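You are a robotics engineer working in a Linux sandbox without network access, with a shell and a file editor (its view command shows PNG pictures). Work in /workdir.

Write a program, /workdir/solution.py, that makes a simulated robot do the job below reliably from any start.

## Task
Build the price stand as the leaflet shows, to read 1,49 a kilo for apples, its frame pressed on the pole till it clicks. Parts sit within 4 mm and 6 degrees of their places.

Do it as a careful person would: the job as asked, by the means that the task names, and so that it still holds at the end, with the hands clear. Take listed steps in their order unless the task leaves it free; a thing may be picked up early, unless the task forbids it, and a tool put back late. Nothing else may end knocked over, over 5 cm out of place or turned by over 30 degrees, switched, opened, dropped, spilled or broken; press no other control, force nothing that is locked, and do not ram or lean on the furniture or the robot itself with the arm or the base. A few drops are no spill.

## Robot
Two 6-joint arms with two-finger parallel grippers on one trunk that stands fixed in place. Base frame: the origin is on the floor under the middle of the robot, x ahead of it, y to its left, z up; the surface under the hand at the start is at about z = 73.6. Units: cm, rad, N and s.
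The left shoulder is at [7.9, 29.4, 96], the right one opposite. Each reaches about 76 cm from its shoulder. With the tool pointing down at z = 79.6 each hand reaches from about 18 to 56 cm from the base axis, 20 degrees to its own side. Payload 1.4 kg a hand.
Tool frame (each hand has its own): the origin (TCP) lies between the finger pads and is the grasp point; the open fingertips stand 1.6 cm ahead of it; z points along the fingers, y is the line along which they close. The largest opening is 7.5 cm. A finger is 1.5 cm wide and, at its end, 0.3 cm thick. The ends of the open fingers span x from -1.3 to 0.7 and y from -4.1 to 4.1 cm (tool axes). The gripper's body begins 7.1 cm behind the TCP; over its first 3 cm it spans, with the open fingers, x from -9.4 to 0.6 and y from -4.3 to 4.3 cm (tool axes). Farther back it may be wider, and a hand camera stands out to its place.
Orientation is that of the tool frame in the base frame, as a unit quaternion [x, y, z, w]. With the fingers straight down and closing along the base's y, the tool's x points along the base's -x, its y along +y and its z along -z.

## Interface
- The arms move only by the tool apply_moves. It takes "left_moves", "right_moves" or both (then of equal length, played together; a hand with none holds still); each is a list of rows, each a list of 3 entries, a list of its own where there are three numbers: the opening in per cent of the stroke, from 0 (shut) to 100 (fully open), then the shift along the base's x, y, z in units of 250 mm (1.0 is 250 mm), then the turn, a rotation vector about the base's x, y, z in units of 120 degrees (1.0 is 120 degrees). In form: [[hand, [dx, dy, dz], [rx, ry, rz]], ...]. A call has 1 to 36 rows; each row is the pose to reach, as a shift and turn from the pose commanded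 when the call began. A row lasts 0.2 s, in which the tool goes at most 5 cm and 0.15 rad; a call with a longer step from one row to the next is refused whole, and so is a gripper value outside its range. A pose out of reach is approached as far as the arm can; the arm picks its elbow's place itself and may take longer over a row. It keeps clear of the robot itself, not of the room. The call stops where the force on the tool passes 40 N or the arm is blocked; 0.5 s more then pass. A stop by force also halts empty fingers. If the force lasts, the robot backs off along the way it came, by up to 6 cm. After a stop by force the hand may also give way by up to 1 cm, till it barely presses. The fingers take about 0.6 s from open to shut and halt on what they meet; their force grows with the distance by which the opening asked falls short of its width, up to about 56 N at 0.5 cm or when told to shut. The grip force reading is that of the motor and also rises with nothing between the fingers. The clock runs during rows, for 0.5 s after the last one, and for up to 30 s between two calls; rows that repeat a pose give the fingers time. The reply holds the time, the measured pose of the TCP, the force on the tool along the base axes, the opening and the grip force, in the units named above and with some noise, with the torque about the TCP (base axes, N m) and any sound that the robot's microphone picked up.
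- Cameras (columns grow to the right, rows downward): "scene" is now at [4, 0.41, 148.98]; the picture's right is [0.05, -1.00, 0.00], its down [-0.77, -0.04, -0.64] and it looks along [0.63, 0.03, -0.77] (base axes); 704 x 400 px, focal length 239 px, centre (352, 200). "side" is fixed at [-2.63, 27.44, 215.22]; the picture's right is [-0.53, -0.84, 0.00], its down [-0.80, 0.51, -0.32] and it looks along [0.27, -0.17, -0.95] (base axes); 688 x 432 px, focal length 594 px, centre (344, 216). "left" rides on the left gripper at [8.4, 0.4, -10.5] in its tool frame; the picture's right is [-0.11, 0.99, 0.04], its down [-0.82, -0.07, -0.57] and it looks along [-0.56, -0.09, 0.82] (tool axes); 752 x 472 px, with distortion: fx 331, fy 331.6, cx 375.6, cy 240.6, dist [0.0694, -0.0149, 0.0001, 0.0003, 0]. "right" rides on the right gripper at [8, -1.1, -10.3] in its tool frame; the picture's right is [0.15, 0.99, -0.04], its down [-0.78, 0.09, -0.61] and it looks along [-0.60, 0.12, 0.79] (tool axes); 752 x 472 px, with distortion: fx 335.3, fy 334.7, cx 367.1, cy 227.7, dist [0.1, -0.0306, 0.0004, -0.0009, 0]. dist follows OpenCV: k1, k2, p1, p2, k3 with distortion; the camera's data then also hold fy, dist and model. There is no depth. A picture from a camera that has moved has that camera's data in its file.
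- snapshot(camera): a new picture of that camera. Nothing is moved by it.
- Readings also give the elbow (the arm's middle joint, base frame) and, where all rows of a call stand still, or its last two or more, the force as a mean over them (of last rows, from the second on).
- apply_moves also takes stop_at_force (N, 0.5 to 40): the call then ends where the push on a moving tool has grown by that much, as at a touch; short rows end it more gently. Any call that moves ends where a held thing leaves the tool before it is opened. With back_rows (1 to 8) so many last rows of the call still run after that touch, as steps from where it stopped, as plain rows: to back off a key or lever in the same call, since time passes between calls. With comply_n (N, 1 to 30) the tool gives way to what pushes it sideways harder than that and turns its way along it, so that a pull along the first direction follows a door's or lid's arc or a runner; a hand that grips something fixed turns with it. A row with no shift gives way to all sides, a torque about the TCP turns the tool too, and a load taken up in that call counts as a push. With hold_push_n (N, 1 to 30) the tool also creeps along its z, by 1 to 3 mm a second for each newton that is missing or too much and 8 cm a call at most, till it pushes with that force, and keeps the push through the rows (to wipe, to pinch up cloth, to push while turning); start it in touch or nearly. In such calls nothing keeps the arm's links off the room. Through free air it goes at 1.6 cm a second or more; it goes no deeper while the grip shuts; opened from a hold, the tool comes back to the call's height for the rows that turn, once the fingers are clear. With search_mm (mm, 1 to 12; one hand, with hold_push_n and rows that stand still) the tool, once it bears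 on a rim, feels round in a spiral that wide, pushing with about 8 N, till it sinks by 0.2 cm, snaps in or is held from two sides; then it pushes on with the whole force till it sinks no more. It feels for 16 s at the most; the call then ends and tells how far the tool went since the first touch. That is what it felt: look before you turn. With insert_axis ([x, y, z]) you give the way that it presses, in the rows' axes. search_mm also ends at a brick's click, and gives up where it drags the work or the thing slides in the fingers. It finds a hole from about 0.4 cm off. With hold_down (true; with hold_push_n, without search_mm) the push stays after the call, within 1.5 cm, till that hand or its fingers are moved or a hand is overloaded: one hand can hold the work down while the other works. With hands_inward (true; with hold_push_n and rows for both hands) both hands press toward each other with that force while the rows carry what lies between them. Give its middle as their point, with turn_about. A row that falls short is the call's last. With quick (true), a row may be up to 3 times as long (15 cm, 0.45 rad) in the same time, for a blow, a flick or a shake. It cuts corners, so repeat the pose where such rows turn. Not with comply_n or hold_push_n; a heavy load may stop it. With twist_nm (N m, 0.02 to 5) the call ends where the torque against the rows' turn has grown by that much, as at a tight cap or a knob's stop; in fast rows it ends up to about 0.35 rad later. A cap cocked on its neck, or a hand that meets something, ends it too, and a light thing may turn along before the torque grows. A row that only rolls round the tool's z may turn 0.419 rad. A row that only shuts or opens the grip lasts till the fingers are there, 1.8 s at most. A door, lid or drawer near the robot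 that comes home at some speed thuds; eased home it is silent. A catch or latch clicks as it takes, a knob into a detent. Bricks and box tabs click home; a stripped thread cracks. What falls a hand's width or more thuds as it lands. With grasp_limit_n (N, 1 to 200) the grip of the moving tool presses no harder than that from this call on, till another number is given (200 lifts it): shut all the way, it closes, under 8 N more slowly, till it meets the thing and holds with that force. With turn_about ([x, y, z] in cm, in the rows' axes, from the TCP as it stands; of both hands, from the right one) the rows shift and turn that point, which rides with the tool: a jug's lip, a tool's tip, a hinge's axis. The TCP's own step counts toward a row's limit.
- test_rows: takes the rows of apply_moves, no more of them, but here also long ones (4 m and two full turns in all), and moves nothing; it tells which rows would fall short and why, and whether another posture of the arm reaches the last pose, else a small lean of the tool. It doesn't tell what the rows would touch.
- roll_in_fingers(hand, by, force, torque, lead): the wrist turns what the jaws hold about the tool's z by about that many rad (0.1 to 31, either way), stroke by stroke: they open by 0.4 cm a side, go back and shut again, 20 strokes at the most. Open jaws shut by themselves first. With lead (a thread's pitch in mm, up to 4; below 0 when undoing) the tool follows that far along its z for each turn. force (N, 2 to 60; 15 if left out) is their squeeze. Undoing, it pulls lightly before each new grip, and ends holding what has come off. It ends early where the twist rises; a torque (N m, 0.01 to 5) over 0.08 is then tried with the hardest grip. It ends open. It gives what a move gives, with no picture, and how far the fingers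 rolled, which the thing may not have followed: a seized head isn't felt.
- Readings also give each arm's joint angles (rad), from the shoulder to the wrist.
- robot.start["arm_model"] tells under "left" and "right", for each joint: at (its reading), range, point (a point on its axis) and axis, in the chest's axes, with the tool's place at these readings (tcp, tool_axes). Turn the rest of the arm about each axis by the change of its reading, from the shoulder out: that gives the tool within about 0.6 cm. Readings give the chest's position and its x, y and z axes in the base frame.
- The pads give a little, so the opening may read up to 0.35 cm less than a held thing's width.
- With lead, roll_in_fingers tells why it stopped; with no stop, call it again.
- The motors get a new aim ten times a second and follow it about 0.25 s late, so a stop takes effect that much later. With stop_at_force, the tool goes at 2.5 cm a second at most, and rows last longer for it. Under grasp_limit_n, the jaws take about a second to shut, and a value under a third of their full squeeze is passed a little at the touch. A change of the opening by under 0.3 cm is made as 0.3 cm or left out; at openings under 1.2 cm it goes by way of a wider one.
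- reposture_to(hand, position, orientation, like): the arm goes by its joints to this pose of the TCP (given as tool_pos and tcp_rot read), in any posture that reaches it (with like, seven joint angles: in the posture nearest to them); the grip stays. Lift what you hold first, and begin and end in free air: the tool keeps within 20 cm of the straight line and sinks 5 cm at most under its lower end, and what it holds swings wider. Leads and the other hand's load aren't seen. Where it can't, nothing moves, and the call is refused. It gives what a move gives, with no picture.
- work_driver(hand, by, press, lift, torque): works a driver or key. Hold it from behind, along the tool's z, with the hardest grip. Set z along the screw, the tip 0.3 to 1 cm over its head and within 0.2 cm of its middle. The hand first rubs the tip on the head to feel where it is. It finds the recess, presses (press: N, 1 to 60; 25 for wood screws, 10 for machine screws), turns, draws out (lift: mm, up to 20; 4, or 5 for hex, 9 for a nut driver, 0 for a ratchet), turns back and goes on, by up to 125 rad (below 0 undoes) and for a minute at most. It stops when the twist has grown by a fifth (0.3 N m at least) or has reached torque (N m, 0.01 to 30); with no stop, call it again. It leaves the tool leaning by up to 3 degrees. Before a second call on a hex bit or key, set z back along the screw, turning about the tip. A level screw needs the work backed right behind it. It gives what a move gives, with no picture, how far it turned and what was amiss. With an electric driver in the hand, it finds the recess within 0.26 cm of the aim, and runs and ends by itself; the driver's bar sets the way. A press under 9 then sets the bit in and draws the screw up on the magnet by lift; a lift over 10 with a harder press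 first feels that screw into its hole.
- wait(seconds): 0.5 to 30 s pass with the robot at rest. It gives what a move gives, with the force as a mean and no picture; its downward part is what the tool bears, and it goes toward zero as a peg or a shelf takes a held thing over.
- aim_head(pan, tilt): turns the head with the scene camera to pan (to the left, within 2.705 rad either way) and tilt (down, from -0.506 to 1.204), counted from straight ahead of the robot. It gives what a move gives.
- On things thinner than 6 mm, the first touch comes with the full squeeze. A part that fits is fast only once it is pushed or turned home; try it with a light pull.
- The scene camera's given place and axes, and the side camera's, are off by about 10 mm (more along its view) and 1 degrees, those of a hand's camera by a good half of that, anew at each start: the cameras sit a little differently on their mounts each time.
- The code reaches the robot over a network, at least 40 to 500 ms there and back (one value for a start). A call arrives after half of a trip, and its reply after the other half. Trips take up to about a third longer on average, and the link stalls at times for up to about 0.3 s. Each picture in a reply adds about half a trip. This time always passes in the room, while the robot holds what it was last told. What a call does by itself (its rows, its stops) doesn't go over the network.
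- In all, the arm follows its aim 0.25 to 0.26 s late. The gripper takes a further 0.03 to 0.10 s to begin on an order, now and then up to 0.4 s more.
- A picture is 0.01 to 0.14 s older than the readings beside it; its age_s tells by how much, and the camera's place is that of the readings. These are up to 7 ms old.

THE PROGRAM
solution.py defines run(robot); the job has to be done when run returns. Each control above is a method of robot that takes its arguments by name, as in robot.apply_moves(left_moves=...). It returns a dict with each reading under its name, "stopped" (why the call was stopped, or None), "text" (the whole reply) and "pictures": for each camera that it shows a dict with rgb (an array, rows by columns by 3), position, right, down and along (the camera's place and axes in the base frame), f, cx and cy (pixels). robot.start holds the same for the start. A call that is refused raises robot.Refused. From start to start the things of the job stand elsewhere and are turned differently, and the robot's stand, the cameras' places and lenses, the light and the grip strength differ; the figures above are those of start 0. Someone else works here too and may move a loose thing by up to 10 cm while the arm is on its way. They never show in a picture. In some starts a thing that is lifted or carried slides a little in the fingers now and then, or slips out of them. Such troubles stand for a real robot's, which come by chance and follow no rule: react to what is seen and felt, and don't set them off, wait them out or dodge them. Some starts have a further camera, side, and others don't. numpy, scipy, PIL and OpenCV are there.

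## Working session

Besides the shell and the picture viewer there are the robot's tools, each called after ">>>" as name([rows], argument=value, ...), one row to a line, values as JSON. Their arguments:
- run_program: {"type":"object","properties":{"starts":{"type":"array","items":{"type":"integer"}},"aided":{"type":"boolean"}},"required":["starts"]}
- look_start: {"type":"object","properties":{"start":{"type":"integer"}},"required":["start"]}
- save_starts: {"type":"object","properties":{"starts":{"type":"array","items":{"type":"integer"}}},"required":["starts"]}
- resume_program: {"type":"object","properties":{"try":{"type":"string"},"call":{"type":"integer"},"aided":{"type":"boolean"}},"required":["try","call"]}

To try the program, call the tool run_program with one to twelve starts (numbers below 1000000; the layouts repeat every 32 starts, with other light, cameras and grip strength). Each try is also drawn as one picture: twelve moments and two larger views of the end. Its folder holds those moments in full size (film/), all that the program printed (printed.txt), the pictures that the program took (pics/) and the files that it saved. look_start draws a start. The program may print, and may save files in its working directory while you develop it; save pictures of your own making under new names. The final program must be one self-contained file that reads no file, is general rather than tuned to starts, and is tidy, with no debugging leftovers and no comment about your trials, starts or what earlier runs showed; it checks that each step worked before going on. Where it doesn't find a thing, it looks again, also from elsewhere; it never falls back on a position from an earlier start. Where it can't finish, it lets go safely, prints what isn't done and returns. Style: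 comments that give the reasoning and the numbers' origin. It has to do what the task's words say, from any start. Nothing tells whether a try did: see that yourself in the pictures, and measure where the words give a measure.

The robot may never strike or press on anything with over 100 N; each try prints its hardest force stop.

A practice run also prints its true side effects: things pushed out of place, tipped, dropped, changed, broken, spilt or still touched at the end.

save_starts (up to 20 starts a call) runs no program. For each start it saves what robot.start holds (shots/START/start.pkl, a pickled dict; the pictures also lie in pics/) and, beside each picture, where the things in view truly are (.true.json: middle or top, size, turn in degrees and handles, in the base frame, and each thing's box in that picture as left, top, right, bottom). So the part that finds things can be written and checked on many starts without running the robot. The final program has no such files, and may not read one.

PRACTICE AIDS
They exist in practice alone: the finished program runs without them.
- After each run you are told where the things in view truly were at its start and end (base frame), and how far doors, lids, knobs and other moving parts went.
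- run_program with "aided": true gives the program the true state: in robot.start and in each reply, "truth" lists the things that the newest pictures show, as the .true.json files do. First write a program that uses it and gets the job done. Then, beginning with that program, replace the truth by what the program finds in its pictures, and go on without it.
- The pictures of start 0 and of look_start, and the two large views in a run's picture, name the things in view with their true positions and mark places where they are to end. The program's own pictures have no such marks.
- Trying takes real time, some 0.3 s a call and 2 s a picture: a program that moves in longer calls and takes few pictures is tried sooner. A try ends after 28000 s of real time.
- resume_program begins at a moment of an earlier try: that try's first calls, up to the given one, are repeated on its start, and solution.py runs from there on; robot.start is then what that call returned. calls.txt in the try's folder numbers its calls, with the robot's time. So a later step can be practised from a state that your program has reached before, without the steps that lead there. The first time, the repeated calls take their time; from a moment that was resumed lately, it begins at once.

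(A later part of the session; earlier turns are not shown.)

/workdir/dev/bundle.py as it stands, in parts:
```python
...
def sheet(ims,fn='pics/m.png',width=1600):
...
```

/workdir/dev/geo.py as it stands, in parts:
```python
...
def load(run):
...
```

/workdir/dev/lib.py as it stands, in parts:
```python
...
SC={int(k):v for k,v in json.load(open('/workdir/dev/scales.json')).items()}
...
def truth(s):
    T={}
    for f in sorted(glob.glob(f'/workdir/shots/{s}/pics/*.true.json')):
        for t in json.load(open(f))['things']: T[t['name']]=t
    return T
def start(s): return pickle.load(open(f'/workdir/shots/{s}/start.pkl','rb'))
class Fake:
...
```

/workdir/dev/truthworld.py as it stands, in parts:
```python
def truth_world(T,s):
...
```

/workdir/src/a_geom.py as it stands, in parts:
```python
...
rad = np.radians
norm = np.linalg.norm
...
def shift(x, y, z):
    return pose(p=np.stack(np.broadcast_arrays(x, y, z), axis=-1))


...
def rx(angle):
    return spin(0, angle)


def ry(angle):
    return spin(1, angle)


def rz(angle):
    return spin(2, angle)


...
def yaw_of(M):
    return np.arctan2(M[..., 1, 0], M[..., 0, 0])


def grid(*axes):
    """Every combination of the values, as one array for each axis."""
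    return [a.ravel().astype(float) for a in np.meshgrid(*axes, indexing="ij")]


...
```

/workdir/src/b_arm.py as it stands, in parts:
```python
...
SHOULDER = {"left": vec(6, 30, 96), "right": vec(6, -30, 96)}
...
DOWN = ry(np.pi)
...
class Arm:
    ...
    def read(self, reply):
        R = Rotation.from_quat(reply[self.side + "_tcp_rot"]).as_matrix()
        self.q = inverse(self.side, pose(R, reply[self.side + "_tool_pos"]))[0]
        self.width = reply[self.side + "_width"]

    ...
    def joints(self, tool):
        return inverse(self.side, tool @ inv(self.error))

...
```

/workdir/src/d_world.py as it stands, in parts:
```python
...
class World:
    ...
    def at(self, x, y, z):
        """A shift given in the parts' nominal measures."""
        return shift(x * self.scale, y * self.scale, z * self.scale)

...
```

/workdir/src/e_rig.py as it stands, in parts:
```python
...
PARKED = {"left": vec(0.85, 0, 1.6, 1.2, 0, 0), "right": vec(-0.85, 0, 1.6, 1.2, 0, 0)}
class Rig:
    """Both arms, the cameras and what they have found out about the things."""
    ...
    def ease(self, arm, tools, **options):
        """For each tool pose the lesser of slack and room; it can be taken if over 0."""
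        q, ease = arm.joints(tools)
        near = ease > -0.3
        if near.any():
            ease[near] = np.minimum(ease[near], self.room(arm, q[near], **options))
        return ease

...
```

```bash
cd /workdir && cat src/d_world.py src/e_rig.py
```

```text
# ---------------------------------------------------------------- the things
# Boxes (x0, x1, y0, y1, z0, z1, rounding), measured by fitting them to close
# pictures. All parts share one scale, which is found at each start. A part's
# origin is the middle of its bottom; its front looks along -y.

def block(x, y, z0, z1, rounding=0.03, at=(0, 0)):
    return [[at[0] - x, at[0] + x, at[1] - y, at[1] + y, z0, z1, rounding]]


def ring(outer, inner, z0, z1, at=(0, 0)):
    (X, Y), (x, y) = outer, inner
    return [b for s in (-1, 1) for b in block((X - x) / 2, Y, z0, z1, at=(at[0] + s * (X + x) / 2, at[1]))
            + block(x, (Y - y) / 2, z0, z1, at=(at[0], at[1] + s * (Y + y) / 2))]


def frame_boxes():
    """Socket, floor, back wall, middle wall, front lip, then the posts."""
    boxes = [[-9.45, 9.45, *b] for b in ([-1.08, 1.1, 2, 2.75], [0.65, 0.94, 2.75, 7.4],
                                         [-0.26, 0.16, 2.75, 6.63], [-1.08, -0.77, 2.75, 3.3])]
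    for x in (-4.6, 0, 4.6):
        boxes += [[x - 0.245, x + 0.245, -0.77, -0.26, 2.75, 5.82], [x - 0.55, x + 0.55, -1.08, -0.77, 3.3, 5.82]]
    for s in (-1, 1):
        boxes += [[*sorted([s * 9.45, s * inner]), *b] for inner, b in (
            (9.05, [0.16, 0.65, 2.75, 7.4]), (9.0, [-0.77, -0.26, 2.75, 5.82]), (8.65, [-1.08, -0.77, 3.3, 5.82]))]
    return ring((1.09, 1.09), (0.535, 0.535), 0, 2) + [b + [0.04] for b in boxes]


SLOTS = [(x, y) for y in (-4, 4) for x in (-7.2, 0, 7.2)]
POLE_HOLDER, CARD_HOLDER, PEG = (11.3, 0), (-3, 4.25), (-3, -2.2)
BOXES = {
    "foot": block(6.5, 6.5, 0, 0.8, 0.37) + ring((1.297, 1.297), (0.735, 0.735), 0.8, 3.19),
    "pole": block(0.7, 0.7, 0, 7, 0.05) + block(0.5, 0.5, 7, 8.6, 0.1),
    "frame": frame_boxes(),
    "tile": block(2, 0.2, 0, 5.8),
    "card": block(9, 0.2, 0, 12.5),
    "board": block(13.5, 6, 0, 1, 0.17) + ring((9.75, 0.78), (9.25, 0.3), 1, 3.35, CARD_HOLDER)
    + ring((1.6, 1.6), (0.85, 0.85), 1, 3, POLE_HOLDER) + block(0.5, 0.5, 1, 2.6, at=PEG),
    "rack": block(10.5, 6, 0, 1, 0.18) + [b for at in SLOTS for b in ring((2.65, 0.77), (2.18, 0.32), 1, 2.8, at)],
    "leaflet": block(21, 0.2, 0, 28),
}
# Fewer and fuller boxes, for keeping clear.
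HULLS = {
    **BOXES,
    "foot": BOXES["foot"][:1] + block(1.3, 1.3, 0.8, 3.2),
    "frame": block(1.09, 1.09, 0, 2) + block(9.45, 1.09, 2, 5.82) + block(9.45, 0.6, 5.82, 7.4, at=(0, 0.34)),
    "board": BOXES["board"][:1] + BOXES["board"][-1:] + block(9.75, 0.78, 1, 3.35, at=CARD_HOLDER)
    + block(1.6, 1.6, 1, 3, at=POLE_HOLDER),
    "rack": BOXES["rack"][:1] + [b for at in SLOTS for b in block(2.65, 0.77, 1, 2.8, at=at)],
    "leaflet": block(21.5, 1.5, 0, 28.5, at=(0, 1)) + block(21.5, 8, 0, 8, at=(0, 8)),
}
# The robot's own platform, the mast of its head and the feet of its arms.
TRUNK = [[-12, 15.5, -45, 45, 60, 89.5], [-9, 3, -5, 5, 89, 160], [2, 10, 26, 34, 89, 97], [2, 10, -34, -26, 89, 97]]


def kind_of(name):
    return name.split()[0]


class World:
    """Where the things are believed to be, and the room that they leave."""

    def __init__(self, scale, table):
        self.scale, self.table = scale, table
        self.shapes = {kind: Shape(boxes, 1 if kind == "leaflet" else scale) for kind, boxes in BOXES.items()}
        self.poses = {}
        self.rests = {}     # name: (what it rests on, how loosely, its seat there if it has one)

    def shape(self, name):
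        return self.shapes[kind_of(name)]

    def at(self, x, y, z):
        """A shift given in the parts' nominal measures."""
        return shift(x * self.scale, y * self.scale, z * self.scale)

    def hull(self, name):
        return np.array(HULLS[kind_of(name)])[:, :6] * (1 if name == "leaflet" else self.scale)

    def move(self, name, M):
        """Puts a thing elsewhere, with all that rests on it."""
        for other, (parent, _, _) in self.rests.items():
            if parent == name and other in self.poses:
                self.move(other, M @ inv(self.poses[name]) @ self.poses[other])
        self.poses[name] = M

    def family(self, name):
        """A thing and all that rests on it."""
        return [name] + [n for other, rest in self.rests.items() if rest[0] == name for n in self.family(other)]

    def balls(self, name, M=np.eye(4), radius=0.2):
        """Small balls along the edges of a thing's hull."""
        points = []
        for box in self.hull(name):
            lo, hi = box[0::2] + radius, np.maximum(box[1::2] - radius, box[0::2] + radius)
            axes = [np.linspace(a, b, int(np.ceil((b - a) / 2.5 - 0.1)) + 1) for a, b in zip(lo, hi)]
            points += list(np.transpose(grid(*axes)))
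        return placed(M, np.c_[points, np.full(len(points), radius)])

    def room(self, balls, without=(), only=None, table=True):
        """The least gap between the balls and the things, for each set of balls."""
        names = [n for n in only or self.poses if n not in without]
        boxes = [(self.poses[n], box) for n in names for box in self.hull(n)]
        gap = np.full(balls.shape[:-1], 9.0)
        if only is None:
            boxes += [(np.eye(4), np.array(box)) for box in TRUNK]
            if table:
                gap = np.minimum(gap, balls[..., 2] - balls[..., 3] - self.table)
        points, radii, gap = balls[..., :3].reshape(-1, 3), balls[..., 3].ravel(), gap.ravel()
        for M, box in boxes:
            beyond = np.abs(apply(inv(M @ shift(*(box[0::2] + box[1::2]) / 2)), points)) - (box[1::2] - box[0::2]) / 2
            outside = np.maximum(beyond, 0)
            gap = np.minimum(gap, np.sqrt(np.einsum("ij,ij->i", outside, outside)) - radii)
        return gap.reshape(balls.shape[:-1]).min(-1)


def gap_between(a, b):
    """The least gap between two sets of balls."""
    squares = (np.sum(a[..., :3] ** 2, -1)[..., :, None] + np.sum(b[..., :3] ** 2, -1)[..., None, :]
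               - 2 * a[..., :3] @ np.swapaxes(b[..., :3], -1, -2))
    return (np.sqrt(np.maximum(squares, 0)) - a[..., :, None, 3] - b[..., None, :, 3]).min((-1, -2))


def find_route(start, goal, room, rng):
    """Corners of a way in joint space on which `room` stays at 2 cm, or near the
    ends at what it is there. Corners are drawn round the two ends and between
    them, mostly with the shoulder drawn back, which lifts the hand."""
    reach = vec(40, 40, 35, 25, 20, 12)     # cm that a rad of each joint moves the hand
    ends = np.minimum(room(np.array([start, goal])) - 0.25, 2)

    def free(a, b):
        for step in (12, 1.5):
            path = np.linspace(a, b, int(norm((b - a) * reach) / step) + 3)[1:-1]
            need = np.minimum(ends[0] + 0.1 * norm((path - start) * reach, axis=1),
                              ends[1] + 0.1 * norm((path - goal) * reach, axis=1))
            if np.any(room(path) < np.minimum(need, 2)):
                return False
        return True

    if free(start, goal):
        return [goal]
    middles = start + rng.choice([0, 0.25, 0.5, 0.75, 1], (400, 1)) * (goal - start)
    spread = rng.uniform(0.2, 1.5, (400, 1)) * (rng.normal(size=(400, 6)) * [0.25, 0.2, 0.3, 0.3, 0.25, 0.3]
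                                                - [0, 0.3, 0, 0, 0, 0])
    corners = np.clip(middles + spread, LOWEST + 0.1, HIGHEST - 0.1)
    corners = corners[room(corners) > 2.5]
    corners = corners[np.argsort(norm((corners - start) * reach, axis=1) + norm((corners - goal) * reach, axis=1))]
    near, far = [], []
    for corner in corners[:120]:
        out, home = free(start, corner), free(corner, goal)
        if out and home:
            return [corner, goal]
        near, far = near + [corner] * out, far + [corner] * home
    for a, b in itertools.product(near[:15], far[:15]):
        if free(a, b):
            return [a, b, goal]
    return None


# ------------------------------------------------------- moving and looking
# How loosely a thing rests: standard deviations of three shifts and three turns.

ON_TABLE = (0.4, 0.4, 0.03, 0.003, 0.003, 0.03)
STANDING = (0.15, 0.15, 0.02, 0.04, 0.02, 0.04)
LYING = (0.4, 0.4, 0.4, 0.05, 0.05, 0.05)
# Between the pads, in the tool's axes: a part can only slide and turn along them.
GRIPPED = (0.3, 0.04, 0.3, 0.012, 0.06, 0.012)
# The finger's outline that faces the hand camera: x, thickness behind the pad, z.
FINGER_LINE = np.array([[0.92, 1.99, -5.08], [0.76, 0.62, -1.4], [0.55, 0.26, 1.53], [0.55, 0, 1.53],
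                        [-0.53, 0, 1.57], [-1.8, 0, 0.15], [-4.14, 0, -3.5]])
HAND_BODY = Solid(np.transpose(grid([-9.4, 0.8], [-6.2, 6.2], [-10, -6.6])))
# Swung outward, the arms hide nothing of the table from the head.
PARKED = {"left": vec(0.85, 0, 1.6, 1.2, 0, 0), "right": vec(-0.85, 0, 1.6, 1.2, 0, 0)}


class Rig:
    """Both arms, the cameras and what they have found out about the things."""

    def __init__(self, robot):
        self.robot = robot
        self.left, self.right = self.arms = Arm(robot, "left"), Arm(robot, "right")
        self.rng = np.random.default_rng(0)
        self.world = None

    def other(self, arm):
        return self.right if arm is self.left else self.left

    def view(self, camera):
        return View(self.robot.snapshot(camera=camera)["pictures"][camera])

    def place(self, name):
        """A thing's pose; a held one goes with its hand."""
        for arm in self.arms:
            if arm.held:
                self.world.move(arm.held, arm.tool @ arm.in_hand)
        return self.world.poses.get(name)

    def room(self, arm, q, width=None, load=None, without=(), alone=False):
        """The least gap round the arm at these joint angles. A load is a name
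        and its pose in the tool; `alone` leaves the other arm out."""
        name, in_hand = load or (arm.held, arm.in_hand)
        self.place(name)
        balls = arm.balls(q, arm.width if width is None else width, self.world.balls(name, in_hand) if name else ())
        gap = self.world.room(balls, without=(name, arm.held, *without))
        gap = np.minimum(gap, gap_between(balls[..., :2, :], balls[..., 9:, :]) + 1)
        if not alone:
            other = self.other(arm)
            gap = np.minimum(gap, gap_between(balls, other.balls(other.q, other.width)))
        return gap

    def ease(self, arm, tools, **options):
        """For each tool pose the lesser of slack and room; it can be taken if over 0."""
        q, ease = arm.joints(tools)
        near = ease > -0.3
        if near.any():
            ease[near] = np.minimum(ease[near], self.room(arm, q[near], **options))
        return ease

    def go(self, arm, goal):
        """Takes an arm to joint angles on a free way; the other steps aside if need be."""
        route = find_route(arm.q, goal, lambda q: self.room(arm, q), self.rng)
        other = self.other(arm)
        if (route is None or self.room(arm, goal) < min(1.5, self.room(arm, goal, alone=True))) \
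                and np.abs(other.q - PARKED[other.side]).max() > 0.2:
            self.park(other)
            route = find_route(arm.q, goal, lambda q: self.room(arm, q), self.rng)
        if route is None:
            raise Trouble(f"no free way for the {arm.side} arm")
        arm.travel(route)

    def park(self, arm):
        if np.abs(arm.q - PARKED[arm.side]).max() > 0.2:
            route = find_route(arm.q, PARKED[arm.side], lambda q: self.room(arm, q), self.rng)
            if route is None:
                raise Trouble(f"no free way back for the {arm.side} arm")
            arm.travel(route)

    def hiders(self, arm, own):
        """The arm's parts as (shape, pose, margin), for its own camera or another."""
        fingers = [Solid(piece * [1, s, 1]) for piece in finger_corners(arm.width) for s in (1, -1)]
        parts = [(finger, arm.tool, 0.07 if own else 0.25) for finger in fingers] + [(HAND_BODY, arm.tool, 0.2)]
        return parts if own else parts + [(Balls(arm.balls(arm.q, arm.width)[:16]), np.eye(4), 0.3)]

    def viewpoint(self, arm, points, merit, distances=(20, 25), without=()):
        """Joint angles from which the hand's camera sees the points. `merit`
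        rates the directions from the points to the camera."""
        middle = np.mean(points, axis=0)
        azimuth, elevation, distance = grid(np.arange(24) * np.pi / 12, rad([8, 20, 32, 45, 60, 75]), distances)
        eyes = shift(*middle) @ rz(azimuth) @ ry(-elevation) @ shift(distance, 0, 0) @ ry(-np.pi / 2)
        # The fingers fill one half of the picture, so aim 14 degrees off its middle.
        tools = eyes[:, None] @ rz(np.arange(12) * np.pi / 6) @ rx(-0.25) @ inv(arm.mount)
        q, slack = arm.joints(tools)
        self.place(None)
        hiders = self.hiders(self.other(arm), False) + [
            (self.world.shape(n), M, 0) for n, M in self.world.poses.items() if n not in without]
        score = np.full(slack.shape, -np.inf)
        for i in np.flatnonzero(slack.max(1) > 1):
            eye = eyes[i, :3, 3]
            hidden = np.any([s.hides(apply(inv(M), eye), apply(inv(M), points), m) for s, M, m in hiders], axis=0)
            score[i] = merit(unit(eye - middle)) - 2 * hidden.mean() - 0.01 * distance[i]
        score = np.where(slack > 1, score - 0.05 * norm(q - arm.q, axis=-1), -np.inf).ravel()
        order = np.argsort(-score)[:np.isfinite(score).sum()]
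        for first in range(0, len(order), 100):
            some = q.reshape(-1, 6)[order[first:first + 100]]
            free = self.room(arm, some) > 3
            if free.any():
                return some[np.argmax(free)]
        return None

    def calibrate(self, arm, view):
        """The camera's given place in the hand is about 0.5 cm off. Its own
        fingers show the true one, which is what grasping needs."""
        fit = Fit()
        fit.add_view("camera", view, arm.mount, (0.4, 0.4, 0.7, 0.01, 0.01, 0.01))
        line = FINGER_LINE + [0, arm.width / 2, 0]
        fit.add_body("fingers", Outline([line, line * [1, -1, 1]]), np.eye(4))
        starts = [{"camera": shift(x, y, z) @ arm.mount} for z in (-1.2, 0, 1.2)
                  for x, y in ((0, 0), (0.5, 0), (-0.5, 0), (0, 0.5), (0, -0.5))]
        best_of(fit, starts, (16, 8, 4, 2))
        return fit.quality()[0], fit.poses["camera"]
```

```bash
cd /workdir && cat dev/build.sh dev/lib.py dev/truthworld.py dev/x_data.py; cat dev/bundle.py | head -80; cat dev/top.py; cat dev/mont.py dev/crop.py
```

```text
#!/bin/bash
# build.sh [harness]: solution.py = sources (+ a development harness)
cd /workdir; cat src/*.py $@ > solution.py; python3 -m py_compile solution.py && wc -l solution.py
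import glob,json,pickle,sys,time,os
for _f in sorted(glob.glob('/workdir/src/*.py')): exec(compile(open(_f).read(),_f,'exec'))
np.set_printoptions(precision=2,suppress=True,linewidth=180)
SC={int(k):v for k,v in json.load(open('/workdir/dev/scales.json')).items()}
exec(open('/workdir/dev/bundle.py').read())
def truth(s):
    T={}
    for f in sorted(glob.glob(f'/workdir/shots/{s}/pics/*.true.json')):
        for t in json.load(open(f))['things']: T[t['name']]=t
    return T
def start(s): return pickle.load(open(f'/workdir/shots/{s}/start.pkl','rb'))
class Fake:
    def __init__(s,st): s.start=st
def truth_world(T,s):
    w=World(s,T['price stand foot']['foot_top_z'][0]);tp=lambda t:shift(*t['centre'][:2],t['foot_top_z'][0])@rz(rad(t['yaw']))
    for k,n in(('price stand foot','foot'),('square pole','pole'),('apple card','card'),('parts board','board'),('tile rack','rack')):
        if k in T: w.poses[n]=tp(T[k])
    for k,t in T.items():
        if k.endswith(' tile'): w.poses['tile '+k.split()[-2]]=tp(t)
    if 'price frame' in T:
        t=T['price frame'];w.poses['frame']=shift(*t['centre'])@rz(rad(t['yaw']))@rx(np.pi/2)@w.at(0,0,-3.7)
    return w
import pickle
def run(robot):
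    g=Rig(robot);out=dict(start=robot.start)
    for a in g.arms: a.travel([PARKED[a.side]])
    r=robot.aim_head(pan=.1,tilt=.95);r=robot.snapshot(camera='scene');out['head']=r
    T={t['name']:t for t in robot.start['truth']+r['truth']};out['truth']=T
    w=g.world=truth_world(T,T['price stand foot']['size'][0]/13)
    for a,n,d in((g.right,'rack',(25,29)),(g.left,'board',(30,34))):
        M=w.poses[n];want=unit(M[:3,:3]@[0,-1,1])
        q=g.viewpoint(a,apply(M,[[x,y,4.5] for x in(-7,7) for y in(-5,3)]),lambda u:3*u@want,d,without=list(w.poses))
        if q is None: print('no view',n);continue
        g.go(a,q);out[a.side]=dict(pic=robot.snapshot(camera=a.side)['pictures'][a.side],q=a.q,width=a.width)
    out['start']={k:v for k,v in robot.start.items()};out['start']['pictures']={k:v for k,v in robot.start['pictures'].items() if k in('left','right')}
    pickle.dump(out,open('data.pkl','wb'))
# generic refinement of model parameters over several Fits (poses marginalised)
def schur(fits,points_of,x,sig,x0):
    """points_of(fit,v,name,m,x) -> carrier-frame points for the matches m"""
    n=len(x);Hs=np.diag(1/sig**2);gs=(x-x0)/sig**2
    for f in fits:
        names=[k for k in f.poses if k not in f.fixed];N=6*len(names)
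        def stack():
            R=[];Js=[]
            for r,js in f.terms(.5):
                J=np.zeros((len(r),N))
                for k,j in js:
                    if k in f.slot: J[:,f.slot[k]]+=j
                R.append(r);Js.append(J)
            return np.concatenate(R),np.vstack(Js)
        r,J=stack();D=[np.zeros((6*len(f.ties),n))]
        for (v,name),m in f.found.items():
            view=f.views[v];seen=inv(f.poses[v])@f.poses[f.bodies[name][1]]
            w=np.sqrt(m['weight']*m['strength'])/(1+(m['miss']/.75)**2)
            p0=view.project(apply(seen,points_of(f,v,name,m,x)));d=np.zeros((len(w),n))
            for i in range(n):
                y=x.copy();y[i]+=1e-3
                d[:,i]=w*np.sum((view.project(apply(seen,points_of(f,v,name,m,y)))-p0)*m['normals'],1)/1e-3
            D.append(d)
        D=np.vstack(D);K=np.linalg.inv(J.T@J+1e-6*np.eye(N))
        Hs+=D.T@D-D.T@J@K@J.T@D;gs+=D.T@r-D.T@J@K@J.T@r
    return x-np.linalg.solve(Hs,gs),np.sqrt(np.diag(np.linalg.inv(Hs)))
def draw(f,v,sc=2,box=None,gain=1.3):
    im=(255*np.clip(f.views[v].rgb/255.*gain,0,1)**.8).astype('uint8');im=cv2.resize(im,None,fx=sc,fy=sc,interpolation=cv2.INTER_CUBIC);allp=[]
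    for name,b in f.bodies.items():
        if b[3] is not None and v not in b[3]: continue
        _,_,px,nn,w,idx=f.visible(v,name);m=f.found.get((v,name));allp.append(px)
        ok={} if m is None else dict(zip(m['index'],m['strength']*np.exp(-m['miss']**2)))
        for p,i in zip(px,idx):
            q=(p+.5)*sc-.5;o=ok.get(i,0)
            cv2.circle(im,(int(q[0]*16),int(q[1]*16)),int(16*min(1.2,.5*sc)),(0,255,0) if o>.3 else (255,0,0),-1,cv2.LINE_AA,4)
    if box is True and allp and len(np.vstack(allp)):
        p=np.vstack(allp);box=np.r_[np.maximum(p.min(0)-12,0),p.max(0)+12].astype(int)
    if box is not None and box is not True: im=im[int(box[1]*sc):int(box[3]*sc),int(box[0]*sc):int(box[2]*sc)]
    return im if v=='scene' else im[::-1,::-1]
def sheet(ims,fn='pics/m.png',width=1600):
    rows=[[]]
    for im in ims:
        if sum(i.shape[1] for i in rows[-1])+im.shape[1]>width and rows[-1]: rows.append([])
        rows[-1].append(im)
    out=np.zeros((sum(max(i.shape[0] for i in r) for r in rows),max(sum(i.shape[1] for i in r) for r in rows),3),np.uint8);y=0
    for r in rows:
        x=0
        for i in r: out[y:y+i.shape[0],x:x+i.shape[1]]=i;x+=i.shape[1]
        y+=max(i.shape[0] for i in r)
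    cv2.imwrite(fn,out[...,::-1])
exec(open('dev/lib.py').read())
ims=[]
for s in map(int,sys.argv[1:]):
    st=start(s);p=st['pictures']['scene'];v=View(p);C=camera_pose(p)
    X,Y=np.meshgrid(np.arange(100,14,-.3),np.arange(62,-50,-.3),indexing='ij')
    ims.append(v.sample(v.rgb,v.project(apply(inv(C),np.stack([X,Y,0*X+74.5],-1)))))
sheet(ims,width=1900)
import sys
from PIL import Image,ImageDraw
# mont.py out cols scale files...
out,cols,sc=sys.argv[1],int(sys.argv[2]),float(sys.argv[3]);fs=sys.argv[4:]
w,h=int(752*sc),int(472*sc)
W=Image.new('RGB',(w*cols,h*((len(fs)+cols-1)//cols)))
for i,f in enumerate(fs):
    im=Image.open(f).convert('RGB')
    if 'scene' not in f and 'side' not in f: im=im.rotate(180)
    im=im.resize((w,h),Image.LANCZOS);ImageDraw.Draw(im).text((2,2),f.split('/')[-1],fill=(255,0,255))
    W.paste(im,((i%cols)*w,(i//cols)*h))
W.save(out)
import sys,numpy as np
from PIL import Image,ImageDraw
def crop(f,box,sc,gamma=.6,rot=True):
    im=Image.open(f).convert('RGB')
    if rot: im=im.rotate(180)
    im=im.crop(box).resize((int((box[2]-box[0])*sc),int((box[3]-box[1])*sc)),Image.BICUBIC)
    a=np.asarray(im)/255.;return Image.fromarray((255*np.clip(a*1.6,0,1)**gamma).astype('uint8'))
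```

View /workdir/start0/pics/000_scene.png

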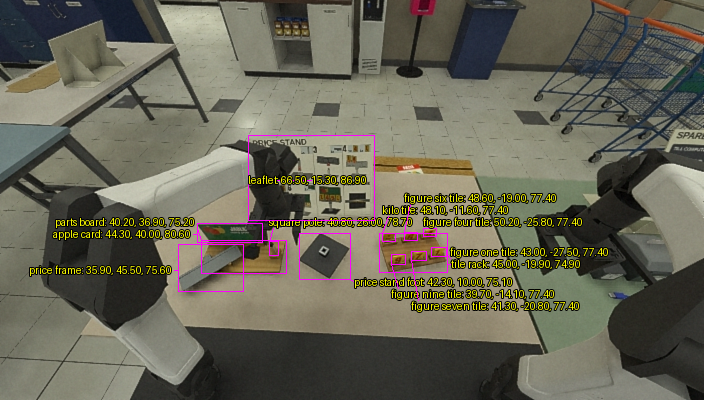

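```bash
cd /workdir && cat > dev/showdata.py <<'EOF'
exec(open('dev/lib.py').read())
def data(s): return pickle.load(open(glob.glob(f'/workdir/runs/*_start{s}/data.pkl')[-1],'rb'))
ims=[]
for s in map(int,sys.argv[1:]):
    d=data(s)
    ims.append(cv2.resize(d['head']['pictures']['scene']['rgb'][20:330,150:560],None,fx=1.5,fy=1.5))
    for k in('left','right'):
        if k in d: ims.append(cv2.resize(d[k]['pic']['rgb'][::-1,::-1],None,fx=.8,fy=.8))
sheet(ims,width=1830)
EOF
python3 dev/showdata.py 96 97 100; python3 -c "
import pickle,glob
d=pickle.load(open(glob.glob('runs/*_start96/data.pkl')[-1],'rb'))
for k,t in d['truth'].items(): print(t)
print(d['head']['text'])
print({k:v for k,v in d['head']['pictures']['scene'].items() if k!='rgb'})
"
```

```text
{'name': 'price stand foot', 'centre': [42.3, 10.0, 75.1], 'size': [12.5, 12.5, 3.1], 'yaw': -28.0, 'tilt': 0, 'foot_top_z': [73.6, 76.7]}
{'name': 'square pole', 'centre': [40.8, 26.0, 78.7], 'size': [1.3, 1.3, 8.3], 'yaw': -90.0, 'tilt': 0, 'foot_top_z': [74.6, 82.8]}
{'name': 'figure one tile', 'centre': [43.0, -27.5, 77.4], 'size': [3.9, 0.4, 5.6], 'yaw': -76.0, 'tilt': 3, 'foot_top_z': [74.6, 80.2]}
{'name': 'figure four tile', 'centre': [50.2, -25.8, 77.4], 'size': [3.9, 0.4, 5.6], 'yaw': -76.0, 'tilt': 3, 'foot_top_z': [74.6, 80.2]}
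{'name': 'figure nine tile', 'centre': [39.7, -14.1, 77.4], 'size': [3.9, 0.4, 5.6], 'yaw': -76.0, 'tilt': 3, 'foot_top_z': [74.6, 80.2]}
{'name': 'kilo tile', 'centre': [48.1, -11.6, 77.4], 'size': [3.9, 0.4, 5.6], 'yaw': -85.0, 'tilt': 4, 'foot_top_z': [74.6, 80.2]}
{'name': 'apple card', 'centre': [44.3, 40.0, 80.6], 'size': [17.3, 0.4, 12.0], 'yaw': -87.0, 'tilt': 3, 'foot_top_z': [74.6, 86.6]}
{'name': 'price frame', 'centre': [35.9, 45.5, 75.6], 'size': [18.2, 2.1, 7.1], 'yaw': -48.0, 'tilt': 90, 'foot_top_z': [74.6, 76.7]}
{'name': 'figure seven tile', 'centre': [41.3, -20.8, 77.4], 'size': [3.9, 0.4, 5.6], 'yaw': -76.0, 'tilt': 3, 'foot_top_z': [74.6, 80.2]}
{'name': 'figure six tile', 'centre': [48.6, -19.0, 77.4], 'size': [3.9, 0.4, 5.6], 'yaw': -76.0, 'tilt': 3, 'foot_top_z': [74.6, 80.2]}
{'name': 'tile rack', 'centre': [45.0, -19.9, 74.9], 'size': [20.2, 11.6, 2.7], 'yaw': -76.0, 'tilt': 0, 'foot_top_z': [73.6, 76.3]}
{'name': 'parts board', 'centre': [40.2, 36.9, 75.2], 'size': [26.0, 11.6, 3.3], 'yaw': -87.0, 'tilt': 0, 'foot_top_z': [73.6, 76.9]}
{'name': 'leaflet', 'centre': [66.5, 15.3, 86.9], 'size': [42.0, 19.3, 26.5], 'yaw': -84.0, 'tilt': 0, 'foot_top_z': [73.6, 100.1]}
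taken
{'position': array([  3.52,   0.81, 148.42]), 'right': array([ 0.0996, -0.995 ,  0.    ]), 'down': array([-0.8085, -0.0809, -0.5829]), 'along': array([ 0.58  ,  0.058 , -0.8125]), 'f': 289.0, 'cx': 352.0, 'cy': 200.0, 'age_s': 0.039}
```

View /workdir/pics/m.png

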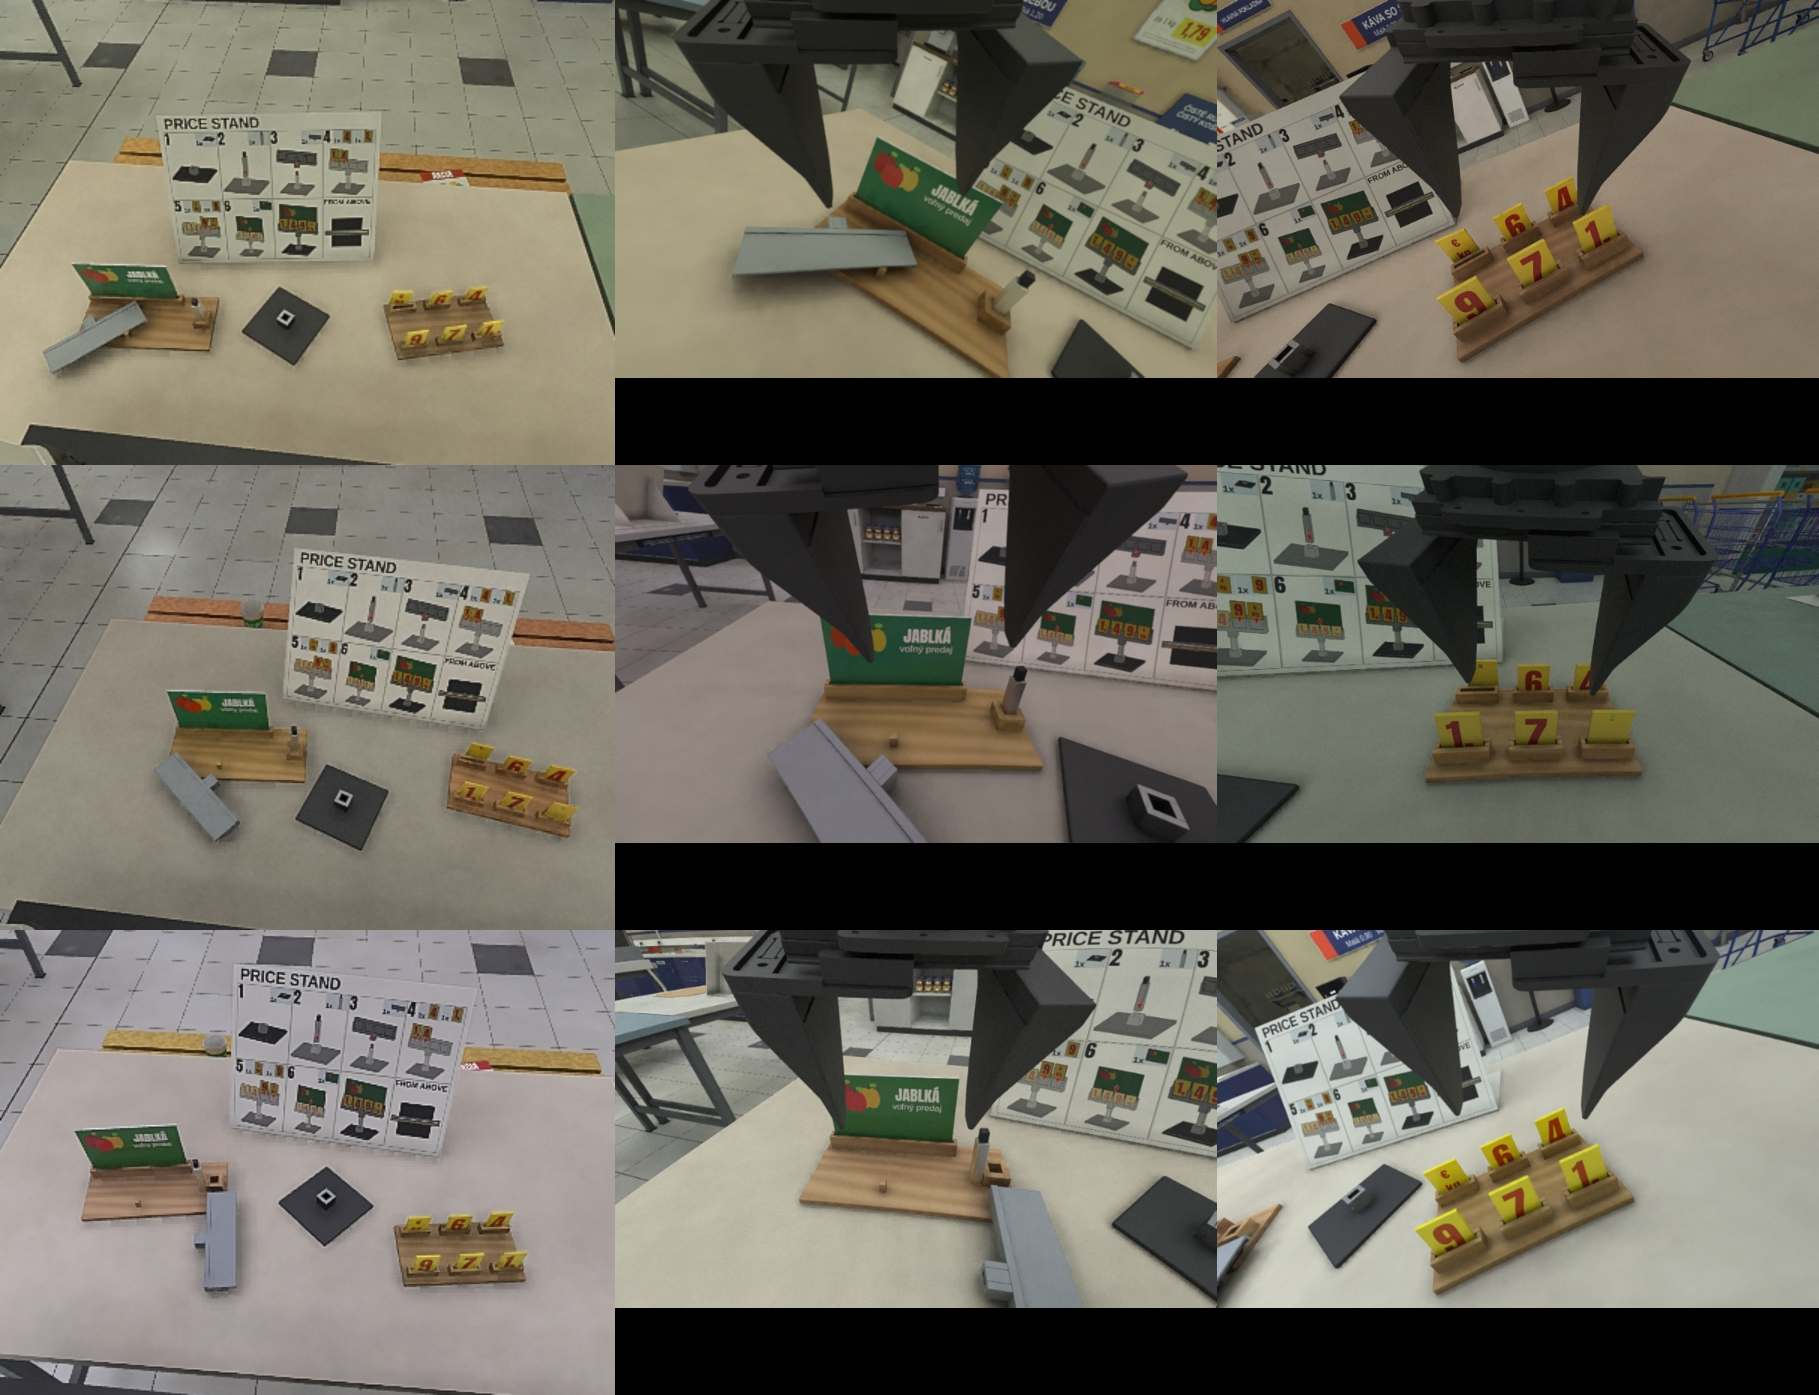

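```bash
cd /workdir && cat > dev/feas.py <<'EOF'
exec(open('dev/lib.py').read())
def fam(w,points,axes,pitches):
    x,roll,p=grid(range(len(points)),[0,np.pi],rad(pitches))
    P=np.array(points,float)[x.astype(int)]
    return w.at(*P.T)@axes@rz(roll)@ry(p),np.degrees(p),P,roll
for s in range(32):
    st=start(s);g=Rig(Fake(st));T=truth(s);w=g.world=truth_world(T,SC[s])
    for a in g.arms: a.q=PARKED[a.side]
    if 'leaflet' in T:
        t=T['leaflet'];w.poses['leaflet']=shift(*t['centre'][:2],w.table)@rz(rad(t['yaw']))@shift(0,-8,0)
    out=f'{s:2d}'
    def best(n,F,width,arms=g.arms):
        r=[]
        for a in arms:
            G,p,P,roll=F;M=w.poses[n]
            e=np.minimum(g.ease(a,M@G,width=width,alone=True),g.ease(a,shift(0,0,3.5)@M@G,width=width,alone=True))
            for ro in(0,np.pi):
                ok=(e>0.3)&(roll==ro)
                r.append(f'{p[ok][np.argmin(abs(p[ok]))]:3.0f}' if ok.any() else '  -')
        return ''.join(r)
    if 'card' in w.poses: out+=' card'+best('card',fam(w,[[x,0,11.2] for x in(-7.5,-4,0,4,7.5)],DOWN,np.arange(-90,91,10)),3)
    for k in('one','four','nine','kilo'):
        n='tile '+k
        if n in w.poses: out+=f' |{k}'+best(n,fam(w,[[0,0,5.5]],DOWN,np.arange(-50,51,10)),3,[g.right])+' e'+best(n,fam(w,[[0,0,5.3]],rz(np.pi/2)@DOWN,np.arange(-50,51,10)),6,[g.right])
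    if 'frame' in w.poses:
        out+=' |fr'+best('frame',fam(w,[[x,1.0,4.7] for x in(-7,-5.5,5.5,7)],rx(np.pi/2),np.arange(-50,51,10)),7.5)
        out+=' so'+best('frame',fam(w,[[0,.6,.9]],rx(np.pi/2)@rz(np.pi/2),np.arange(-70,71,10)),5,[g.left])
    print(out)
EOF
python3 dev/feas.py
```

```text
Traceback (most recent call last):
  File "/workdir/dev/feas.py", line 7, in <module>
    st=start(s);g=Rig(Fake(st));T=truth(s);w=g.world=truth_world(T,SC[s])
                                                     ^^^^^^^^^^^
NameError: name 'truth_world' is not defined
```

```bash
cd /workdir && cat >> dev/lib.py <<'EOF'
exec(open('/workdir/dev/truthworld.py').read())
def data(s): return pickle.load(open(sorted(glob.glob(f'/workdir/runs/*_start{s}/data.pkl'))[-1],'rb'))
EOF
python3 dev/feas.py
```

```text
 0 card  0  0  -  - |one  0  0 e  0  - |four  0  0 e  0  - |nine  0  0 e  0  - |kilo  0  0 e-10  - |fr  0  0  -  - so  -  -
 1 card  0  0  --80 |one  0  0 e  0  - |four  0  0 e  0  - |nine  0  0 e  -  0 |kilo  0  0 e  -  0 |fr  0  0-30  - so  -  -
 2 card  0  0  --80 |one  0 10 e  0  - |four-10  0 e-10  - |nine  0  0 e  0  - |kilo  0  0 e  0  - |fr  -  0  -  - so  -  -
 3 card  0  0  -  - |one  0  0 e  0  - |four  0  0 e-10  - |nine  0  0 e  0  - |kilo  0  0 e  0  - |fr 30  0  -  - so  -  -
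 4 card  -  -  -  - |one  0  0 e  0  - |four  0  0 e  0  - |nine  0  0 e  0  - |kilo  0  0 e  0  - |fr  -  0  --30 so  0  -
 5 card-20  0  --90 |one  0  0 e  0  - |four  0  0 e  0  - |nine  -  0 e  0  - |kilo  --10 e-10  - |fr  0  0  --30 so  -  -
 6 card  -  -  -  - |one 10  0 e  0  - |four  0  0 e  0  - |nine  -  0 e  0 20 |kilo  -  0 e  0  - |fr  -  0  0  0 so  -  -
 7 card  0  0  --70 |one  0  0 e  0  - |four-10  0 e-10  - |nine  0  0 e  0  - |kilo  0  0 e-10  - |fr  0  0 20  0 so  -  -
 8 card  0  0  --60 |one 40  0 e  0  - |four 20  0 e  0  - |nine  -  0 e  0 10 |kilo  --20 e  0  - |fr  0  -  -  - so  0  -
 9 card  0  0  --80 |one  0 10 e  0  - |four  0  0 e  0  - |nine  0  0 e  0  - |kilo  0  0 e  0  - |fr  -  0  -  - so  -  -
10 card  0  0  -  - |one  0  0 e  0  - |four  0  0 e  0  - |nine  0  0 e  0  - |kilo  0  0 e-10  - |fr  0  0-20  - so  -  -
11 card  0  0  --70 |one  0  0 e  0  - |four  0  0 e  0  - |nine  0  0 e  0  - |kilo  0  0 e  0  - |fr  -  -  -  - so  -  -
12 card 10 20  -  - |one  0  0 e  0  - |four  -  - e-20  - |nine  0  0 e  0  - |kilo  -  - e-20  - |fr  -  -  -  - so  -  -
13 card  0  0  -  - |one  0  0 e  0  - |four  0  0 e  0  - |nine  0  0 e  0  - |kilo  0  0 e  0  - |fr 10  0  -  - so  -  -
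14 card  0  0  --80 |one  0  0 e  0  - |four  0  0 e  0  - |nine  0  0 e  0  - |kilo  0  0 e  0  - |fr  -  -  -  - so  -  -
15 card  0  0  --70 |one  0  - e  -  0 |four  0  0 e  0  - |nine  -  0 e  0  - |kilo  0  0 e  -  0 |fr  -  0  -  - so  0  -
16 card  0  0  --70 |one 20  0 e  0  - |four  0  0 e  0  - |nine  -  0 e  0 20 |kilo  --20 e-20  - |fr  -  -  -  - so  -  -
17 card  -  -  -  - |one  0  0 e  0  - |four  0  0 e  0  - |nine  0  0 e  0  - |kilo  0  0 e  0  - |fr  0  0-50  - so  -  -
18 card  0  0  -  - |one 10  0 e  0  - |four  0  0 e  0  - |nine  -  0 e  0  - |kilo  --20 e-20  - |fr  0  0-40  - so  -  -
19 card  0  0  -  - |one 10  0 e  0  - |four  0  0 e  0  - |nine  -  0 e  0  - |kilo  --10 e-10  - |fr  0  0  0  - so  -  -
20 card 10-10  -  - |one  0  0 e  0  - |four  0  0 e-10  - |nine  0  0 e  0  - |kilo  0  0 e-10  - |fr  -  0  -  - so  0  -
21 card  -  -  --80 |one  -  0 e  0  - |four 20  0 e  0  - |nine  --10 e  0 20 |kilo  --20 e-20  - |fr  -  0  -  - so 10  -
22 card  0  0  -  - |one 10  0 e  0  - |four  0  0 e  0  - |nine  -  0 e  0 30 |kilo  --30 e-30  - |fr 10  -  -  - so  -  -
23 card  0  0  -  - |one 20-10 e-10  - |four 20-40 e-30  - |nine  -  - e-40  - |kilo  -  - e  -  - |fr  0  0  --30 so  -  -
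24 card  0  0  --80 |one  0  0 e  0  - |four  0  0 e  0  - |nine  0  0 e  0  - |kilo  0  0 e-10  - |fr  -  -  -  - so  -  -
25 card 20-40  -  - |one  0  0 e  0  - |four  0  0 e  0  - |nine  0  0 e  0  - |kilo  0  0 e  0  - |fr  0  0  -  - so  -  -
26 card  -  -  -  - |one  0  0 e  0  - |four  0  0 e  0  - |nine 10  0 e  0  - |kilo  0  0 e  0  - |fr  -  0  -  - so  -  -
27 card  0  0  -  - |one  0  0 e  0  - |four  0  0 e-10  - |nine  0  0 e  0  - |kilo  0  0 e-10  - |fr 40  0  -  - so  -  -
28 card  0  0  --60 |one  0  - e  0  - |four  0  - e-10  - |nine  0  0 e  0  - |kilo  0  0 e  0  - |fr  -  0  -  - so  0  -
29 card  0  0  --80 |one  0  - e  0  0 |four  0  - e  0 30 |nine  0 40 e  0 20 |kilo  0 20 e  0  - |fr  0  0  --20 so  -  -
30 card  -  -  -  - |one  0  0 e  0  - |four  0  0 e-10  - |nine  0  0 e  0  - |kilo  0  0 e-10  - |fr  -  0  -  - so  0  -
31 card  0  0  -  - |one  0  0 e  0  - |four  0  0 e-10  - |nine  0  0 e  0  - |kilo  0  0 e-10  - |fr  0  0  --10 so  -  -
```

```bash
cd /workdir && cat > dev/feas2.py <<'EOF'
exec(open('dev/lib.py').read())
for s,n,si in [(s,'card',0) for s in(4,6,17,21,26,30,12,25)]+[(12,'tile four',1),(12,'tile kilo',1),(23,'tile nine',1),(23,'tile kilo',1),(23,'tile four',1)]:
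    st=start(s);g=Rig(Fake(st));T=truth(s);w=g.world=truth_world(T,SC[s]);a=g.arms[si]
    for b in g.arms: b.q=PARKED[b.side]
    M=w.poses[n];out=f'{s:2d} {n} {M[:2,3]} yaw {np.degrees(yaw_of(M)):.0f} r={norm(M[:2,3]-SHOULDER[a.side][:2]):.1f} '
    x,roll,p=grid([-8,-6,-4,0,4,6,8] if n=='card' else [-1,0,1],[0,np.pi],rad(np.arange(-90,91,10)))
    for t in(0,3,6,9,12,16,20):
        sg=np.sign(M[0,1])
        G=rx(-sg*rad(t))@w.at(x,0*x,0*x+(11.7 if n=='card' else 5.8))@DOWN@rz(roll)@ry(p)
        q,e=a.joints(M@G);e=e-1e-3*abs(p);i=np.argmax(e)
        out+=f'| {t}: {e[i]:.1f} x{x[i]:.0f} p{np.degrees(p[i]):.0f} '
    print(out)
for s in(11,12,14,16,24,8,22,3,27):
    T=truth(s);print(s,[(k,T[k]['centre'],T[k]['yaw'],T[k]['tilt']) for k in('price frame','parts board','leaflet') if k in T])
EOF
python3 dev/feas2.py; python3 dev/top.py 11 12 14 16 24 4 6 17 26 30
```

```text
 4 card [57.1 36. ] yaw -81 r=51.5 | 0: 0.8 x8 p30 | 3: -1.8 x8 p40 | 6: -2.7 x8 p40 | 9: -3.6 x8 p40 | 12: -4.7 x8 p50 | 16: -6.2 x8 p60 | 20: -7.4 x8 p60 
 6 card [58.3 37.1] yaw -85 r=52.8 | 0: -0.4 x-8 p40 | 3: -1.8 x-8 p40 | 6: -3.2 x-8 p50 | 9: -4.6 x-8 p60 | 12: -5.7 x-8 p60 | 16: -7.2 x-8 p70 | 20: -8.5 x-8 p70 
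17 card [63.  35.3] yaw -96 r=57.2 | 0: -0.2 x-8 p-90 | 3: -0.2 x-8 p-90 | 6: -0.2 x-8 p-90 | 9: -0.2 x-8 p-90 | 12: -0.2 x-8 p-90 | 16: -0.2 x-8 p-90 | 20: -1.1 x-6 p-90 
21 card [63.9 16.9] yaw -97 r=59.4 | 0: -6.1 x8 p50 | 3: -7.5 x8 p60 | 6: -8.7 x8 p60 | 9: -9.9 x8 p70 | 12: -10.9 x8 p70 | 16: -12.3 x8 p70 | 20: -13.5 x8 p80 
26 card [58.4 26.6] yaw -101 r=52.5 | 0: 0.8 x-8 p50 | 3: -0.5 x-8 p50 | 6: -1.7 x-8 p60 | 9: -2.8 x-8 p60 | 12: -3.8 x-8 p70 | 16: -5.1 x-8 p70 | 20: -6.4 x-8 p70 
30 card [60.5 39.3] yaw -82 r=55.3 | 0: -3.2 x-8 p40 | 3: -4.7 x-8 p40 | 6: -6.1 x-8 p50 | 9: -7.4 x-8 p60 | 12: -8.5 x-8 p60 | 16: -10.0 x-8 p70 | 20: -11.2 x-8 p70 
12 card [56.1 31.4] yaw -91 r=50.1 | 0: 2.2 x-8 p40 | 3: 0.7 x-8 p40 | 6: -2.6 x-8 p40 | 9: -3.4 x-8 p-40 | 12: -4.2 x-8 p40 | 16: -5.4 x-8 p50 | 20: -6.7 x-8 p50 
25 card [60.9 34.6] yaw -108 r=55.1 | 0: 5.1 x-8 p-80 | 3: 4.8 x-8 p-80 | 6: 4.6 x-8 p-80 | 9: 3.9 x-6 p-80 | 12: 3.4 x-8 p-90 | 16: 3.3 x-8 p-90 | 20: 3.0 x-8 p-90 
12 tile four [ 60.9 -34.7] yaw -79 r=55.1 | 0: 1.2 x1 p-70 | 3: -0.0 x1 p-70 | 6: -1.3 x1 p-70 | 9: -2.4 x1 p-80 | 12: -3.4 x1 p70 | 16: -4.4 x1 p70 | 20: -5.2 x1 p80 
12 tile kilo [ 58.4 -20.3] yaw -79 r=53.3 | 0: -0.6 x0 p-10 | 3: -2.1 x1 p0 | 6: -3.7 x1 p0 | 9: -5.2 x1 p0 | 12: -6.6 x1 p10 | 16: -8.5 x1 p20 | 20: -10.1 x1 p40 
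23 tile nine [51.5  7.5] yaw -96 r=59.0 | 0: 10.7 x0 p-80 | 3: 10.4 x0 p-80 | 6: 9.8 x0 p-80 | 9: 9.5 x1 p-80 | 12: 9.2 x1 p-80 | 16: 8.4 x1 p-80 | 20: 8.1 x1 p-90 
23 tile kilo [59.   6.7] yaw -96 r=64.5 | 0: 4.9 x1 p-80 | 3: 4.4 x1 p-90 | 6: 4.0 x1 p-90 | 9: 3.5 x1 p-90 | 12: 3.0 x1 p-90 | 16: 2.4 x1 p-90 | 20: 1.8 x1 p-90 
23 tile four [57.5 -7.2] yaw -96 r=56.3 | 0: 7.2 x1 p-70 | 3: 6.2 x1 p-70 | 6: 5.1 x1 p-70 | 9: 4.6 x-1 p-80 | 12: 4.4 x-1 p-80 | 16: 4.1 x-1 p-80 | 20: 3.8 x-1 p-80 
11 [('price frame', [73.9, 31.8, 75.2], 93.0, 90), ('parts board', [45.6, 25.5, 75.7], -89.0, 0)]
12 [('price frame', [65.5, 22.9, 74.7], 92.0, 90), ('parts board', [51.5, 28.4, 75.3], -91.0, 0)]
14 [('price frame', [31.9, 31.1, 75.4], 103.0, 83), ('parts board', [40.8, 32.6, 75.5], -82.0, 0), ('leaflet', [64.6, 17.9, 87.0], -91.0, 0)]
16 [('price frame', [57.7, 24.5, 75.0], 87.0, 90), ('parts board', [45.2, 28.7, 75.6], -94.0, 0), ('leaflet', [72.7, 0.6, 87.1], -92.0, 0)]
24 [('price frame', [65.9, 20.9, 74.3], 92.0, 90), ('parts board', [43.5, 36.2, 74.9], -100.0, 0)]
8 [('price frame', [37.9, 24.5, 76.4], 157.0, 90), ('parts board', [48.3, 25.4, 76.3], -107.0, 0), ('leaflet', [70.7, 6.9, 88.0], -90.0, 0)]
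22 [('price frame', [32.1, 34.7, 76.6], -159.0, 94), ('parts board', [39.6, 41.0, 76.3], -77.0, 0), ('leaflet', [68.0, 10.3, 87.7], -86.0, 0)]
3 [('price frame', [42.4, 37.0, 76.1], 51.0, 86), ('parts board', [51.0, 29.5, 75.8], -83.0, 0)]
27 [('price frame', [40.2, 40.1, 76.6], -22.0, 95), ('parts board', [49.6, 30.5, 76.3], -76.0, 0)]
```

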